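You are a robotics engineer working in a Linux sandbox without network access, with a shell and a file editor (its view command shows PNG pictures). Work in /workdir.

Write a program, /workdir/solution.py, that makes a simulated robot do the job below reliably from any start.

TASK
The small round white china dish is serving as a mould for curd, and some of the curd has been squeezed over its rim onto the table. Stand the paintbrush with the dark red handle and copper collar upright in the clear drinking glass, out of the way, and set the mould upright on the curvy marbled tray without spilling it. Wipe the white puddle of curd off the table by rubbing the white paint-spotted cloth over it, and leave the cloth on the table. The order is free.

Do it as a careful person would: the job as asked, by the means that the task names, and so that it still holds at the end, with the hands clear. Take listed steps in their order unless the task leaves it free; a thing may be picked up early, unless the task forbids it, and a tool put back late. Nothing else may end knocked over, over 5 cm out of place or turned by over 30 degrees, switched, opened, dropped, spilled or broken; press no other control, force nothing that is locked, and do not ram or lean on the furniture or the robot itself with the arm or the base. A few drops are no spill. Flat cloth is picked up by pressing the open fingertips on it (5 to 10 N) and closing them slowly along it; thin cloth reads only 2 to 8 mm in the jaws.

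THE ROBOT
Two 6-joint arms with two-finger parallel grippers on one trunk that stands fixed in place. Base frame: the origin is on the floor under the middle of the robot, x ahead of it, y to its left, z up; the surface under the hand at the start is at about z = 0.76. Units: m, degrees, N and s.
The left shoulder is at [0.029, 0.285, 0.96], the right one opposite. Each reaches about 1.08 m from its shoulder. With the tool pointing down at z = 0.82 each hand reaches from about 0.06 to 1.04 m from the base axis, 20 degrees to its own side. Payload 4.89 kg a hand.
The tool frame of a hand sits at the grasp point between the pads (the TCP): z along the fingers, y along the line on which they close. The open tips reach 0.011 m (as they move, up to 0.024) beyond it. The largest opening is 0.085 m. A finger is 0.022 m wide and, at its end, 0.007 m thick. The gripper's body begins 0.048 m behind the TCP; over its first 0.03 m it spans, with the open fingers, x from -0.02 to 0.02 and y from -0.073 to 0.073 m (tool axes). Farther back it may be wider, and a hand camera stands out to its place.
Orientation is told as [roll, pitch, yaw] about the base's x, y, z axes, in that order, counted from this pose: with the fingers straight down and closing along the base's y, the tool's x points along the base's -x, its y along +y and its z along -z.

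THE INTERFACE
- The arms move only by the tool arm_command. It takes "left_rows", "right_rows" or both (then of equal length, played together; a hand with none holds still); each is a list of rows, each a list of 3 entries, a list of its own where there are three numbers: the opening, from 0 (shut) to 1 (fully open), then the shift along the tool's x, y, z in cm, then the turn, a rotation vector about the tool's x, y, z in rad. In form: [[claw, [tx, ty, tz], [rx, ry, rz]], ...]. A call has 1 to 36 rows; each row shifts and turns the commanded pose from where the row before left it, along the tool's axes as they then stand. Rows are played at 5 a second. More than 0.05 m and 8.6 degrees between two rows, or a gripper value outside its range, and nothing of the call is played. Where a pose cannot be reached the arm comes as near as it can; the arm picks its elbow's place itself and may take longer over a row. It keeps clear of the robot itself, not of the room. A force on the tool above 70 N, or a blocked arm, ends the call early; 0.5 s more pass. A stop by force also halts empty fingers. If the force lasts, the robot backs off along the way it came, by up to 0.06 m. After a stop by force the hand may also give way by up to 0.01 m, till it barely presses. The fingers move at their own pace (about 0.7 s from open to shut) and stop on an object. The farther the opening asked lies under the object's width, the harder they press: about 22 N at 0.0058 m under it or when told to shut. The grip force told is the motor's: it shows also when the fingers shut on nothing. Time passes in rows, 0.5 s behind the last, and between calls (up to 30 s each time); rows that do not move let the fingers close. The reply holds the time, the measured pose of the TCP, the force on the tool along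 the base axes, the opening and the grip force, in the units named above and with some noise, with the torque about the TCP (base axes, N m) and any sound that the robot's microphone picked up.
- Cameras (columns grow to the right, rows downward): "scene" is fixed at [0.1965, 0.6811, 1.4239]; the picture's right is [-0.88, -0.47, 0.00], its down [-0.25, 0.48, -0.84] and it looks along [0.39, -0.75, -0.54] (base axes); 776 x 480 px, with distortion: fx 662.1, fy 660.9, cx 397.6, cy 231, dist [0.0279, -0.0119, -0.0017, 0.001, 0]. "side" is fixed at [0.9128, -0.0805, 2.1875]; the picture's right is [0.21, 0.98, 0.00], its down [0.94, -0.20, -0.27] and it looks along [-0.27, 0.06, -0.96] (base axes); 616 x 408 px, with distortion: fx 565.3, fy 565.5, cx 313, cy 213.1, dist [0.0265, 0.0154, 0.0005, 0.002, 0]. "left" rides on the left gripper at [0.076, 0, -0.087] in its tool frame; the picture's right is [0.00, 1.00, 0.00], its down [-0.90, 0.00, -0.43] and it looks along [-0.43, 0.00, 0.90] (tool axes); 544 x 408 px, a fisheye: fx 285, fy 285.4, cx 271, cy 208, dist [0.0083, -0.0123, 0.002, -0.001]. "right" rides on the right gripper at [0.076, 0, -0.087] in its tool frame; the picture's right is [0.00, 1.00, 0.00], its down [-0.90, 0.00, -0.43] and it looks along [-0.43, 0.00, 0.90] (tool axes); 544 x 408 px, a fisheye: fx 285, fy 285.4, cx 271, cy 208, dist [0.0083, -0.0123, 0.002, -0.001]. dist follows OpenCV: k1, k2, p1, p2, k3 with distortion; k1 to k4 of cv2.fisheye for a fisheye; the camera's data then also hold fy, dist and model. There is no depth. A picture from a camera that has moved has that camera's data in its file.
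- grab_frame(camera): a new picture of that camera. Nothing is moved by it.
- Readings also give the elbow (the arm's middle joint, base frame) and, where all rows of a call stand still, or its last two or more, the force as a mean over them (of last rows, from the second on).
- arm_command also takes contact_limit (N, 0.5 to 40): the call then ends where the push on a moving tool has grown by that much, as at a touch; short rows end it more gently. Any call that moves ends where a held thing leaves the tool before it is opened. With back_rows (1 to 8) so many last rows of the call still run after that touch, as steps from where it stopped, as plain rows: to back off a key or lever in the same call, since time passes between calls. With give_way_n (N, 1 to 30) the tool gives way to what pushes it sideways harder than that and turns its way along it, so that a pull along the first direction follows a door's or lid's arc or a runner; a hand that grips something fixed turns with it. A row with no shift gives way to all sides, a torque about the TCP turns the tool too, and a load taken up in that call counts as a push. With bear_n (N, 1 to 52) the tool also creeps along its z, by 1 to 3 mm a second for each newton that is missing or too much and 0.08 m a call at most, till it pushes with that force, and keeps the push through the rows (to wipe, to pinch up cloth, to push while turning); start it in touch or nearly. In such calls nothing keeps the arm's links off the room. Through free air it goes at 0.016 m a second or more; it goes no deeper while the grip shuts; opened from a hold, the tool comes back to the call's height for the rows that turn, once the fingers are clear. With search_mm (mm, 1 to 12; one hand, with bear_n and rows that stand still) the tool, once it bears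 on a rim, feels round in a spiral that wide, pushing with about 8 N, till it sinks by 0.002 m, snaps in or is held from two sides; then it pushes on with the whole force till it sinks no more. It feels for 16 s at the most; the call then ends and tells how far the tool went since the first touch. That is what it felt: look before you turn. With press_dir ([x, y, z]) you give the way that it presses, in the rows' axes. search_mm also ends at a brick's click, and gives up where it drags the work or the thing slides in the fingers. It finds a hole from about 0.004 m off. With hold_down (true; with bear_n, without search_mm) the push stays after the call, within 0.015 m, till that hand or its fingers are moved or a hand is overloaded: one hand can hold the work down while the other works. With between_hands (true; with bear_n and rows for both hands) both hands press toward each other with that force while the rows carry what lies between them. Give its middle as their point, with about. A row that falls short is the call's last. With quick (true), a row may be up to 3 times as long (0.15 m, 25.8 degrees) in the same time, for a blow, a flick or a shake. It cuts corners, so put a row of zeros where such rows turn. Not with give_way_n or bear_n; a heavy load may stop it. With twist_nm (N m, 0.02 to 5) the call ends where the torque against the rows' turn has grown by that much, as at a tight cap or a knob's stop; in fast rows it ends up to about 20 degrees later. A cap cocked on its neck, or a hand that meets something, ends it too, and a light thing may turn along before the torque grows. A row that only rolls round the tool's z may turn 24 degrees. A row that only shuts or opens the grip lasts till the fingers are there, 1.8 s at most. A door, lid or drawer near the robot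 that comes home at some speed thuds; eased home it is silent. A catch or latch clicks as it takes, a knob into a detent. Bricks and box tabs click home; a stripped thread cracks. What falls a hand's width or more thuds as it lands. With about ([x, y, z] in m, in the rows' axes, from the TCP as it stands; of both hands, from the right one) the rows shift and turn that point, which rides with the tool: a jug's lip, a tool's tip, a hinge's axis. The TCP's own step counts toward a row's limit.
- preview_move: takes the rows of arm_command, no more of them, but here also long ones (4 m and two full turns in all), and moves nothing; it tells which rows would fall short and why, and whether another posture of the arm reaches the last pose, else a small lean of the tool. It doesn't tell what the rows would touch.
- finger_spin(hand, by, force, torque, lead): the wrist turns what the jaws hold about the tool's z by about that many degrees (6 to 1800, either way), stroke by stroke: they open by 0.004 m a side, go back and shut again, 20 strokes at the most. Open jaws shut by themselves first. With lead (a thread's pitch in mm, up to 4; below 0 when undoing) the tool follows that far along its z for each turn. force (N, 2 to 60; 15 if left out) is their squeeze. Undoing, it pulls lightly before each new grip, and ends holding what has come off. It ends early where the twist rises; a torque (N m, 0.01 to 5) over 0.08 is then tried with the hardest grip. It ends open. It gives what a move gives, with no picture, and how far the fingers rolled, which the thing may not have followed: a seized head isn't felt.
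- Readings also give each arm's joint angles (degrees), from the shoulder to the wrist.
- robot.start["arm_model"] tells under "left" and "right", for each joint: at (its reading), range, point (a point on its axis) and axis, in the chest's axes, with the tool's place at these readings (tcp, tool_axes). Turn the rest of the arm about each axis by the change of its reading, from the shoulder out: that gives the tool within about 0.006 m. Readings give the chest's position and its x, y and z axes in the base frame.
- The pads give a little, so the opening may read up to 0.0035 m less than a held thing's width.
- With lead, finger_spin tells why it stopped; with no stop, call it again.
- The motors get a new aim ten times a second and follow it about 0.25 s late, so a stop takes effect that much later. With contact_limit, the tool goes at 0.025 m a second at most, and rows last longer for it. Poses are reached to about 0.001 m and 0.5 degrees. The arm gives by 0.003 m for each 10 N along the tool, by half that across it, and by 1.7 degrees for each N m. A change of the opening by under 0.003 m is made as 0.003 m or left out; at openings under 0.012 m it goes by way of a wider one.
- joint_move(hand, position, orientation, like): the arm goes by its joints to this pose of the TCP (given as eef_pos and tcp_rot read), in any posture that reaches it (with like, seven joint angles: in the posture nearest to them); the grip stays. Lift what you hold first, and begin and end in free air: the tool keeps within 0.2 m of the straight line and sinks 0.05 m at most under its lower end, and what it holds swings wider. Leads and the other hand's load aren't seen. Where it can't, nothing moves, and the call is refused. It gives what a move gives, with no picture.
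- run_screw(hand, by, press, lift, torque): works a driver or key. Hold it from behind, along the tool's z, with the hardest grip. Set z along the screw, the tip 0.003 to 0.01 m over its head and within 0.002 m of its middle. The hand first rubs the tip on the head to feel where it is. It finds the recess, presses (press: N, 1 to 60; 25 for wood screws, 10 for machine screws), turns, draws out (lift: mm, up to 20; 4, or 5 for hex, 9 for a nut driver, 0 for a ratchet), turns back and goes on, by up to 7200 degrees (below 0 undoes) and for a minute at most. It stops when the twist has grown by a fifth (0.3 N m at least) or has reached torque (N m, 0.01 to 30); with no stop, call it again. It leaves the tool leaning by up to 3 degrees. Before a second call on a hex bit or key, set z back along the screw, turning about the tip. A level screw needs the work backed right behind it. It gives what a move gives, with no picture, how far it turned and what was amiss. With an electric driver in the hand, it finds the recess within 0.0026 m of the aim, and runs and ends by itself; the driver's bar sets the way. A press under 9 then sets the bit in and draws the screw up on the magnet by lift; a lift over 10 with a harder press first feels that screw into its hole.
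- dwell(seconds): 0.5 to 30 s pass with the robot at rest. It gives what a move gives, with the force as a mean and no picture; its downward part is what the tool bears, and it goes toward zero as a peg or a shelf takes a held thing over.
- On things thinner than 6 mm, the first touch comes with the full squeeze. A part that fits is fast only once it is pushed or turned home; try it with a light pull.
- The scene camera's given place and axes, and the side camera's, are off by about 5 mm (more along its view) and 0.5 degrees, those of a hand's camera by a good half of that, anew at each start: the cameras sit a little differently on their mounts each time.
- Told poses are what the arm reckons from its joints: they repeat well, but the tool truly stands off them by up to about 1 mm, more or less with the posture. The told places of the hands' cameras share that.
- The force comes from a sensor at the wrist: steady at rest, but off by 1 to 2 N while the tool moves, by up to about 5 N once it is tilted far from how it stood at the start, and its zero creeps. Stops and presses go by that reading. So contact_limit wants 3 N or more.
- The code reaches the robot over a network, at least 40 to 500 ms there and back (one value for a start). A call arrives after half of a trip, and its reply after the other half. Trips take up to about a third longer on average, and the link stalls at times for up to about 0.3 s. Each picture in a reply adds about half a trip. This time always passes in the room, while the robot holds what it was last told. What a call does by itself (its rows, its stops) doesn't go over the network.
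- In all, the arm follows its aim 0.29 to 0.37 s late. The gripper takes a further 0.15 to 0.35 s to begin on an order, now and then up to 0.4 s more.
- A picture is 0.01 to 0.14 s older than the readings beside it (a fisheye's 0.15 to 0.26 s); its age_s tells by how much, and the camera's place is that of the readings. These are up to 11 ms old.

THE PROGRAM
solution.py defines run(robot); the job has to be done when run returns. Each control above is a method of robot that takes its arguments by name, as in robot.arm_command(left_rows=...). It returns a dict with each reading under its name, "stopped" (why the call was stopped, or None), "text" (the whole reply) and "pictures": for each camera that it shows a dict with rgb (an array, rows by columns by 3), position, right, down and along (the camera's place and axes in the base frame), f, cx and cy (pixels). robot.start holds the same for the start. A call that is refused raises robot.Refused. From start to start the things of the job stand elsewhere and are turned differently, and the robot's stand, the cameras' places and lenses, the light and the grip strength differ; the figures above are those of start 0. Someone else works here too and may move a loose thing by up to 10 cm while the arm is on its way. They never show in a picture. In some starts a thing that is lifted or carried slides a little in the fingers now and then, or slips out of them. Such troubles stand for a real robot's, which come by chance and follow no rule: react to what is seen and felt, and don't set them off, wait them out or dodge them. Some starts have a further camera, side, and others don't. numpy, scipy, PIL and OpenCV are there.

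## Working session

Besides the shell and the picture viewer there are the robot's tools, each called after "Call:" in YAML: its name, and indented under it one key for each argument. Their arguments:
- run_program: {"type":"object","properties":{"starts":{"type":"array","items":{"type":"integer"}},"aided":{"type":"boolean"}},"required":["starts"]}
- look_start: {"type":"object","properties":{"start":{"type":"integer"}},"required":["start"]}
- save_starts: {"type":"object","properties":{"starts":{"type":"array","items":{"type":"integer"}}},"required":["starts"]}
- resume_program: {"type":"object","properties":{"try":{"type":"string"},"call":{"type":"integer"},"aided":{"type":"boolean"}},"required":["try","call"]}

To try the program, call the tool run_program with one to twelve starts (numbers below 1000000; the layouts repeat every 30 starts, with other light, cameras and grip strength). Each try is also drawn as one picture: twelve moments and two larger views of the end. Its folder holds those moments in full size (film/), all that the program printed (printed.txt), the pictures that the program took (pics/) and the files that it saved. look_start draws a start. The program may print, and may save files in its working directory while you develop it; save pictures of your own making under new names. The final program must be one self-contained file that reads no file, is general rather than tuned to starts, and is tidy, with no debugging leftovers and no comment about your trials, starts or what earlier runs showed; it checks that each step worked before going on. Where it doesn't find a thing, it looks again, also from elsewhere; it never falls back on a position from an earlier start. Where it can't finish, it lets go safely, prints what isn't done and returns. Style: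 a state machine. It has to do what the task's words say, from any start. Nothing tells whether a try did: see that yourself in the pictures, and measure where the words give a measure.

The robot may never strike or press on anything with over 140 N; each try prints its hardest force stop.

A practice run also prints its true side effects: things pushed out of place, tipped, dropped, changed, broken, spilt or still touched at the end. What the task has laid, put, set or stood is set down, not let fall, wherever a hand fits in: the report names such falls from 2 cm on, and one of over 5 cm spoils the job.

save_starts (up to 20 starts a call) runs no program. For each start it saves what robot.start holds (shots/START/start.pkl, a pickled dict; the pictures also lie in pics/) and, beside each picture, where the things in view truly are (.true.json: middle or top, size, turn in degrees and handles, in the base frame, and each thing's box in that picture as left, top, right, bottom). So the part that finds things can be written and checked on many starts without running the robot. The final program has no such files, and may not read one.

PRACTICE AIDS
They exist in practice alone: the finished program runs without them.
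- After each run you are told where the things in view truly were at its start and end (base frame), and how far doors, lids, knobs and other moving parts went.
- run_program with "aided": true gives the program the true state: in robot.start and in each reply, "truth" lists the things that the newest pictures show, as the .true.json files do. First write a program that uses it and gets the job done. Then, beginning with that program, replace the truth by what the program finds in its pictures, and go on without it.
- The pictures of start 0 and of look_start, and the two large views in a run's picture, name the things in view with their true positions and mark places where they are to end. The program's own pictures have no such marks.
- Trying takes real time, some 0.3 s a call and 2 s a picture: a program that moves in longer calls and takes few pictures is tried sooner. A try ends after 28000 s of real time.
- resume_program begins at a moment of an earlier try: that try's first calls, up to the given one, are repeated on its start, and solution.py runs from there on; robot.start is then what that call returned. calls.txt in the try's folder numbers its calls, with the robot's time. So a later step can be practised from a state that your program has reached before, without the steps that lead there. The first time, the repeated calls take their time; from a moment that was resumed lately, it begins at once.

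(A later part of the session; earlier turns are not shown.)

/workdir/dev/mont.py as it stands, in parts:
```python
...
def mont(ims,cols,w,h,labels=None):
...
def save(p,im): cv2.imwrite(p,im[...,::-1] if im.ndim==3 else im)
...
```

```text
truly, at the start (base frame, m): dark red round brush middle [0.796, 0.162, 0.782], turned -2.0 degrees; water glass middle [0.862, -0.171, 0.806], turned -146.0 degrees; china mixing dish middle [0.382, -0.231, 0.773], turned 173.0 degrees; marbled tray middle [0.851, 0.166, 0.77], turned -90.0 degrees; blotting cloth middle [0.638, -0.037, 0.763], its own corners [[0.546, 0.042, 0.763], [0.559, -0.125, 0.763], [0.725, -0.114, 0.766], [0.713, 0.053, 0.763]], 100% lying open; white table top [0.775, 0.35, 0.76], turned -90.0 degrees; brush tuft middle [0.829, -0.267, 0.915], turned to 0.6 degrees (shut 0.0, open 75.0); lamp black paint pan middle [0.587, 0.262, 0.766], turned -101.0 degrees; violet paint pan middle [0.625, 0.255, 0.766], turned -101.0 degrees; blue grey paint pan middle [0.594, 0.3, 0.766], turned -101.0 degrees; rose paint pan middle [0.632, 0.293, 0.766], turned -101.0 degrees
truly, at the end (base frame, m): dark red round brush middle [0.866, -0.135, 0.86], turned -99.0 degrees; water glass middle [0.862, -0.17, 0.806], turned -148.0 degrees; china mixing dish middle [0.805, 0.168, 0.778], turned -110.0 degrees; marbled tray middle [0.851, 0.166, 0.77], turned -90.0 degrees; blotting cloth middle [0.646, -0.03, 0.774], its own corners [[0.628, 0.039, 0.763], [0.606, -0.061, 0.762], [0.687, -0.094, 0.765], [0.668, 0.031, 0.763]], 40% lying open; white table top [0.775, 0.35, 0.76], turned -90.0 degrees; pink peony candle middle [0.89, 0.158, 0.793], turned -70.0 degrees; black round brush middle [0.805, 0.294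, 0.774], turned -57.0 degrees; brush tuft middle [0.867, -0.122, 0.954], turned to -0.0 degrees (shut 0.0, open 75.0); pad cover middle [0.854, 0.344, 0.768], turned to -0.0 degrees (shut 0.0, open 184.0); begun flower painting middle [0.849, 0.347, 0.769], its own corners [[0.778, 0.425, 0.769], [0.751, 0.31, 0.769], [0.921, 0.269, 0.769], [0.948, 0.385, 0.769]], 100% lying open; green watercolour pad middle [0.854, 0.344, 0.764], turned -100.0 degrees; palette lid middle [0.713, 0.336, 0.762], turned to 180.0 degrees (shut 0.0, open 180.0); violet paint pan middle [0.625, 0.255, 0.766], turned -101.0 degrees; rose paint pan middle [0.632, 0.293, 0.766], turned -101.0 degrees; scarlet paint pan middle [0.64, 0.331, 0.766], turned -101.0 degrees
truly, parts that move: brush tuft turns from 0 (shut) to 75 (open) degrees: 0.6 at the start, 0 to 0.6 on the way, -0 at the end; palette lid turns from 0 (shut) to 180 (open) degrees: 180 at the start, 180 to 180 on the way, 180 at the end; pad cover turns from 0 (shut) to 184 (open) degrees: -0 at the start, -0 to -0 on the way, -0 at the end; brush tuft turns from 0 (shut) to 75 (open) degrees: 0.6 at the start, 0.6 to 0.6 on the way, 0.6 at the end; brush tuft turns from 0 (shut) to 75 (open) degrees: 0 at the start, 0 to 0 on the way, 0 at the end; brush tuft turns from 0 (shut) to 75 (open) degrees: 0.2 at the start, 0.2 to 0.2 on the way, 0.2 at the end; brush tuft turns from 0 (shut) to 75 (open) degrees: -0 at the start, -0 to -0 on the way, -0 at the end

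start 981004: the program ran to its end; ended at 415 s after 157 calls; force stops 0; side effects: none; picture: runs/029_start981004/film.png
truly, at the start (base frame, m): dark red round brush middle [0.846, 0.162, 0.782], turned -2.0 degrees; water glass middle [0.994, -0.054, 0.806], turned 2.0 degrees; china mixing dish middle [0.648, -0.314, 0.773], turned -157.0 degrees; marbled tray middle [0.901, 0.166, 0.77], turned -90.0 degrees; blotting cloth middle [0.688, -0.037, 0.763], its own corners [[0.596, 0.042, 0.763], [0.608, -0.125, 0.763], [0.775, -0.114, 0.766], [0.763, 0.052, 0.763]], 100% lying open; white table top [0.825, 0.35, 0.76], turned -90.0 degrees; lamp black paint pan middle [0.637, 0.262, 0.766], turned -101.0 degrees; violet paint pan middle [0.675, 0.255, 0.766], turned -101.0 degrees; blue grey paint pan middle [0.644, 0.3, 0.766], turned -101.0 degrees; rose paint pan middle [0.682, 0.293, 0.766], turned -101.0 degrees; burnt sienna paint pan middle [0.651, 0.338, 0.766], turned -101.0 degrees; scarlet paint pan middle [0.69, 0.331, 0.766], turned -101.0 degrees; brush tuft middle [0.932, -0.36, 0.919], turned to 0.0 degrees (shut 0.0, open 75.0); folding palette middle [0.674, 0.353, 0.766], turned -101.0 degrees; sap green paint pan middle [0.658, 0.376, 0.766], turned -101.0 degrees; orange paint pan middle [0.697, 0.368, 0.766], turned -101.0 degrees
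truly, at the end (base frame, m): dark red round brush middle [1.002, -0.02, 0.86], turned -93.0 degrees; water glass middle [0.994, -0.053, 0.806], turned 1.0 degrees; china mixing dish middle [0.856, 0.165, 0.778], turned -157.0 degrees; marbled tray middle [0.901, 0.166, 0.77], turned -90.0 degrees; blotting cloth middle [0.71, -0.035, 0.773], its own corners [[0.684, 0.035, 0.763], [0.664, -0.082, 0.763], [0.753, -0.104, 0.765], [0.741, 0.03, 0.763]], 44% lying open; white table top [0.825, 0.35, 0.76], turned -90.0 degrees; pink peony candle middle [0.94, 0.158, 0.793], turned -70.0 degrees; black round brush middle [0.855, 0.294, 0.774], turned -57.0 degrees; pad cover middle [0.904, 0.344, 0.768], turned to -0.0 degrees (shut 0.0, open 184.0); begun flower painting middle [0.9, 0.347, 0.769], its own corners [[0.828, 0.425, 0.769], [0.801, 0.309, 0.769], [0.971, 0.269, 0.769], [0.998, 0.385, 0.769]], 100% lying open; green watercolour pad middle [0.904, 0.344, 0.764], turned -100.0 degrees; violet paint pan middle [0.675, 0.255, 0.766], turned -101.0 degrees; palette lid middle [0.763, 0.336, 0.762], turned to 180.0 degrees (shut 0.0, open 180.0); rose paint pan middle [0.682, 0.293, 0.766], turned -101.0 degrees; scarlet paint pan middle [0.69, 0.331, 0.766], turned -101.0 degrees; lamp black paint pan middle [0.637, 0.262, 0.766], turned -101.0 degrees
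truly, parts that move: brush tuft turns from 0 (shut) to 75 (open) degrees: 0 at the start, 0 to 0.6 on the way, -0 at the end; palette lid turns from 0 (shut) to 180 (open) degrees: 180 at the start, 180 to 180 on the way, 180 at the end; pad cover turns from 0 (shut) to 184 (open) degrees: -0 at the start, -0 to -0 on the way, -0 at the end; water mister trigger turns from 0 (shut) to 20 (open) degrees: -0 at the start, -0 to -0 on the way, -0 at the end; brush tuft turns from 0 (shut) to 75 (open) degrees: 0.6 at the start, 0.6 to 0.6 on the way, 0.6 at the end; brush tuft turns from 0 (shut) to 75 (open) degrees: 0 at the start, 0 to 0 on the way, 0 at the end; brush tuft turns from 0 (shut) to 75 (open) degrees: -0 at the start, -0 to -0 on the way, -0 at the end

start 264515: the program ran to its end; ended at 420 s after 157 calls; force stops 0; side effects: none; picture: runs/029_start264515/film.png
truly, at the start (base frame, m): dark red round brush middle [0.846, 0.162, 0.782], turned -2.0 degrees; water glass middle [0.663, -0.193, 0.806], turned -115.0 degrees; china mixing dish middle [0.417, -0.157, 0.773], turned 77.0 degrees; marbled tray middle [0.901, 0.166, 0.77], turned -90.0 degrees; blotting cloth middle [0.688, -0.037, 0.763], its own corners [[0.596, 0.042, 0.763], [0.608, -0.125, 0.763], [0.775, -0.114, 0.766], [0.763, 0.052, 0.763]], 100% lying open; white table top [0.825, 0.35, 0.76], turned -90.0 degrees; lamp black paint pan middle [0.637, 0.262, 0.766], turned -101.0 degrees; blue grey paint pan middle [0.644, 0.3, 0.766], turned -101.0 degrees; violet paint pan middle [0.675, 0.255, 0.766], turned -101.0 degrees; rose paint pan middle [0.682, 0.293, 0.766], turned -101.0 degrees; burnt sienna paint pan middle [0.651, 0.338, 0.766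], turned -101.0 degrees; scarlet paint pan middle [0.69, 0.331, 0.766], turned -101.0 degrees; folding palette middle [0.674, 0.353, 0.766], turned -101.0 degrees; sap green paint pan middle [0.658, 0.376, 0.766], turned -101.0 degrees; orange paint pan middle [0.697, 0.368, 0.766], turned -101.0 degrees; turquoise paint pan middle [0.666, 0.414, 0.766], turned -101.0 degrees
truly, at the end (base frame, m): dark red round brush middle [0.685, -0.165, 0.86], turned -129.0 degrees; water glass middle [0.664, -0.192, 0.806], turned -115.0 degrees; china mixing dish middle [0.855, 0.164, 0.778], turned 158.0 degrees; marbled tray middle [0.901, 0.166, 0.77], turned -90.0 degrees; blotting cloth middle [0.691, -0.031, 0.773], its own corners [[0.667, 0.04, 0.763], [0.647, -0.065, 0.763], [0.738, -0.094, 0.765], [0.728, 0.027, 0.763]], 41% lying open; white table top [0.825, 0.35, 0.76], turned -90.0 degrees; pink peony candle middle [0.94, 0.158, 0.793], turned -70.0 degrees; black round brush middle [0.855, 0.294, 0.774], turned -57.0 degrees; pad cover middle [0.904, 0.344, 0.768], turned to -0.0 degrees (shut 0.0, open 184.0); begun flower painting middle [0.9, 0.347, 0.769], its own corners [[0.828, 0.425, 0.769], [0.801, 0.309, 0.769], [0.971, 0.269, 0.769], [0.998, 0.385, 0.769]], 100% lying open; green watercolour pad middle [0.904, 0.344, 0.764], turned -100.0 degrees; violet paint pan middle [0.675, 0.255, 0.766], turned -101.0 degrees; palette lid middle [0.763, 0.336, 0.762], turned to 180.0 degrees (shut 0.0, open 180.0); rose paint pan middle [0.682, 0.293, 0.766], turned -101.0 degrees; scarlet paint pan middle [0.69, 0.331, 0.766], turned -101.0 degrees; lamp black paint pan middle [0.637, 0.262, 0.766], turned -101.0 degrees
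truly, parts that move: palette lid turns from 0 (shut) to 180 (open) degrees: 180 at the start, 180 to 180 on the way, 180 at the end; pad cover turns from 0 (shut) to 184 (open) degrees: -0 at the start, -0 to -0 on the way, -0 at the end; brush tuft turns from 0 (shut) to 75 (open) degrees: 0 at the start, 0 to 0.6 on the way, -0 at the end; brush tuft turns from 0 (shut) to 75 (open) degrees: 0.6 at the start, 0.6 to 0.6 on the way, 0.6 at the end; brush tuft turns from 0 (shut) to 75 (open) degrees: 0.2 at the start, 0.2 to 0.2 on the way, 0.2 at the end; brush tuft turns from 0 (shut) to 75 (open) degrees: 0 at the start, 0 to 0 on the way, 0 at the end; brush tuft turns from 0 (shut) to 75 (open) degrees: -0 at the start, -0 to -0 on the way, -0 at the end
```

```bash
cd /workdir && python3 dev/t_final.py '029_*' -a && cp view/m.png view/m2.png && python3 - <<'E'
import sys; sys.path.insert(0,'dev')
from data import *
ims=[];lab=[]
for d in sorted(glob.glob('runs/029_*')):
    fs=sorted(glob.glob(d+'/pics/*.png'))
    for f in (fs[-4],fs[-1]): ims.append(cv2.imread(f)[20:300,132:412,::-1]); lab.append(d[14:])
save('view/m.png',mont(ims,8,200,200,lab))
E
cat runs/029_*/printed.txt | wc -c; cmp solution.py dev/final_v2.py && cmp solution.py runs/029_start28796/solution.py && echo final_is_tested
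```

```text
0
final_is_tested
```

View /workdir/view/m2.png

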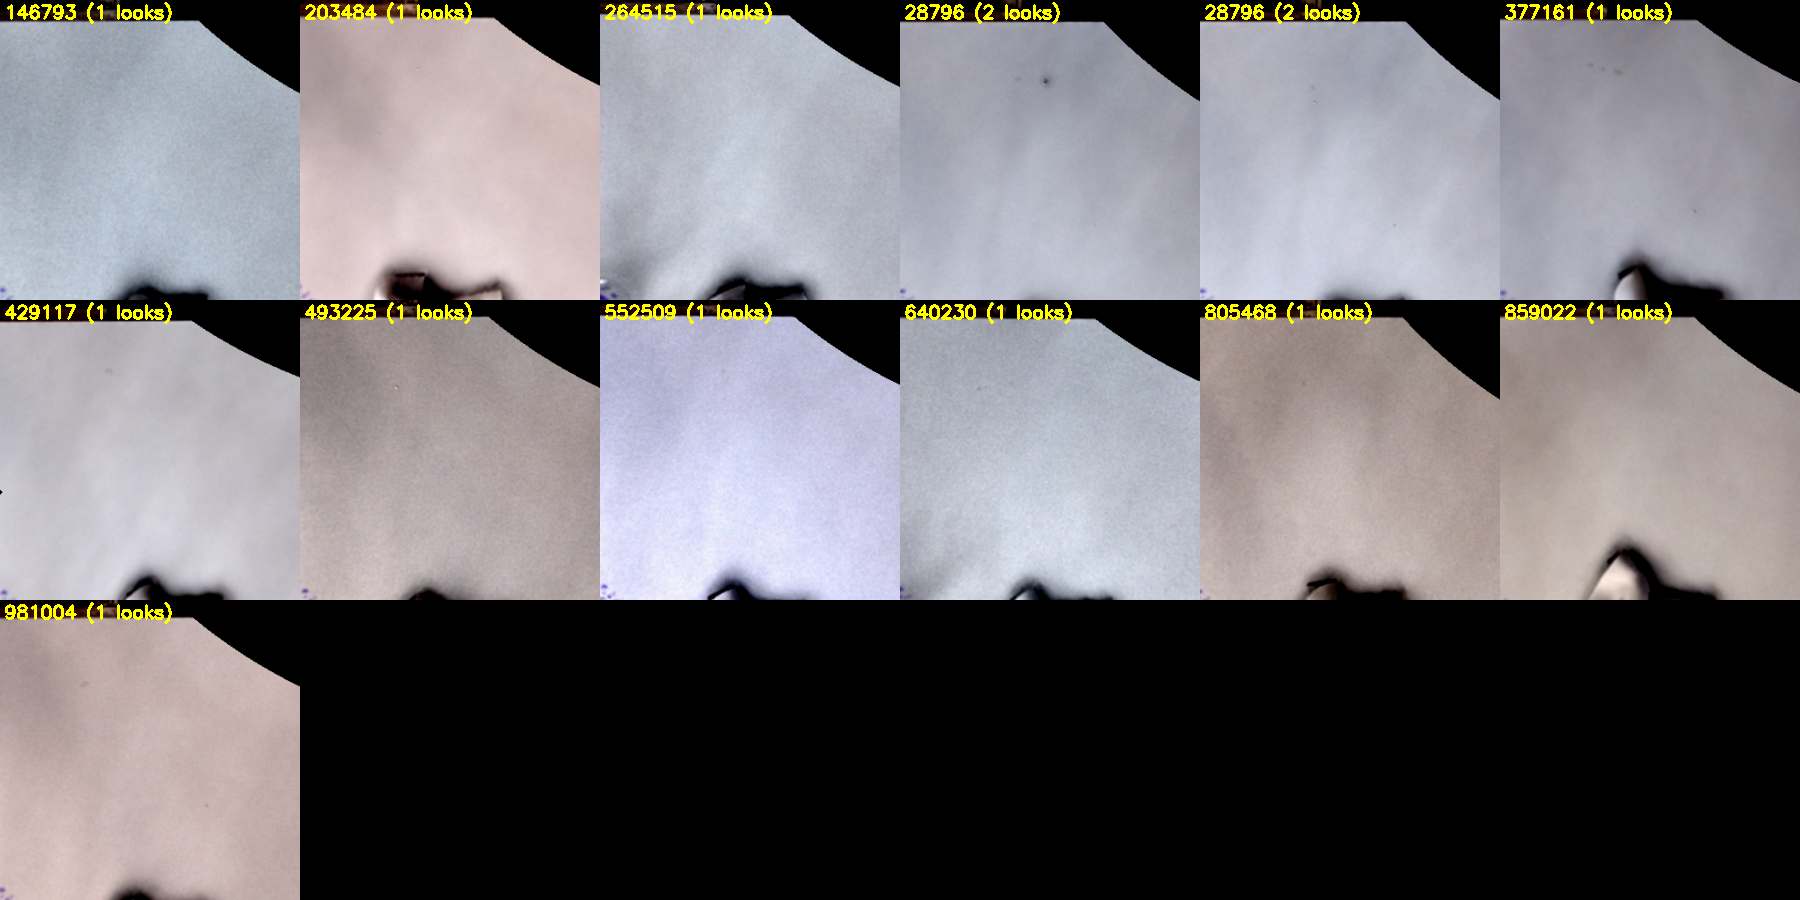

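View /workdir/view/m.png

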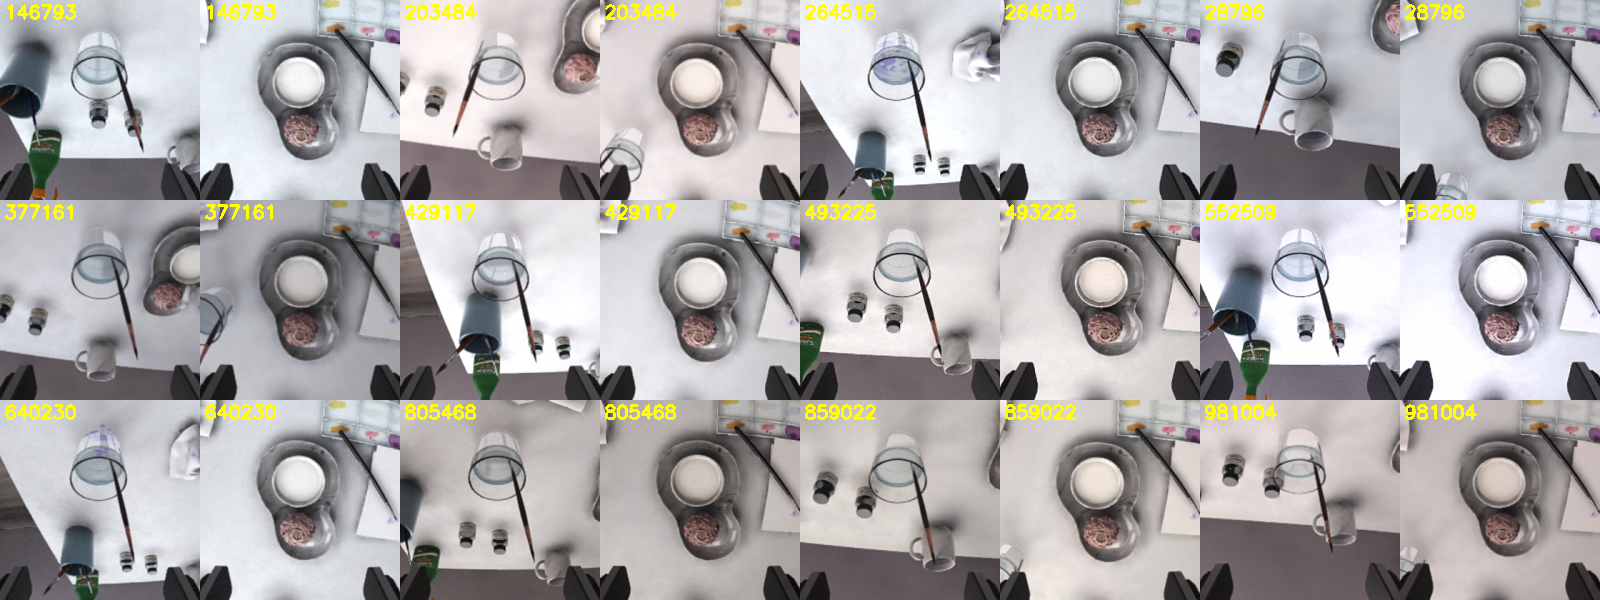

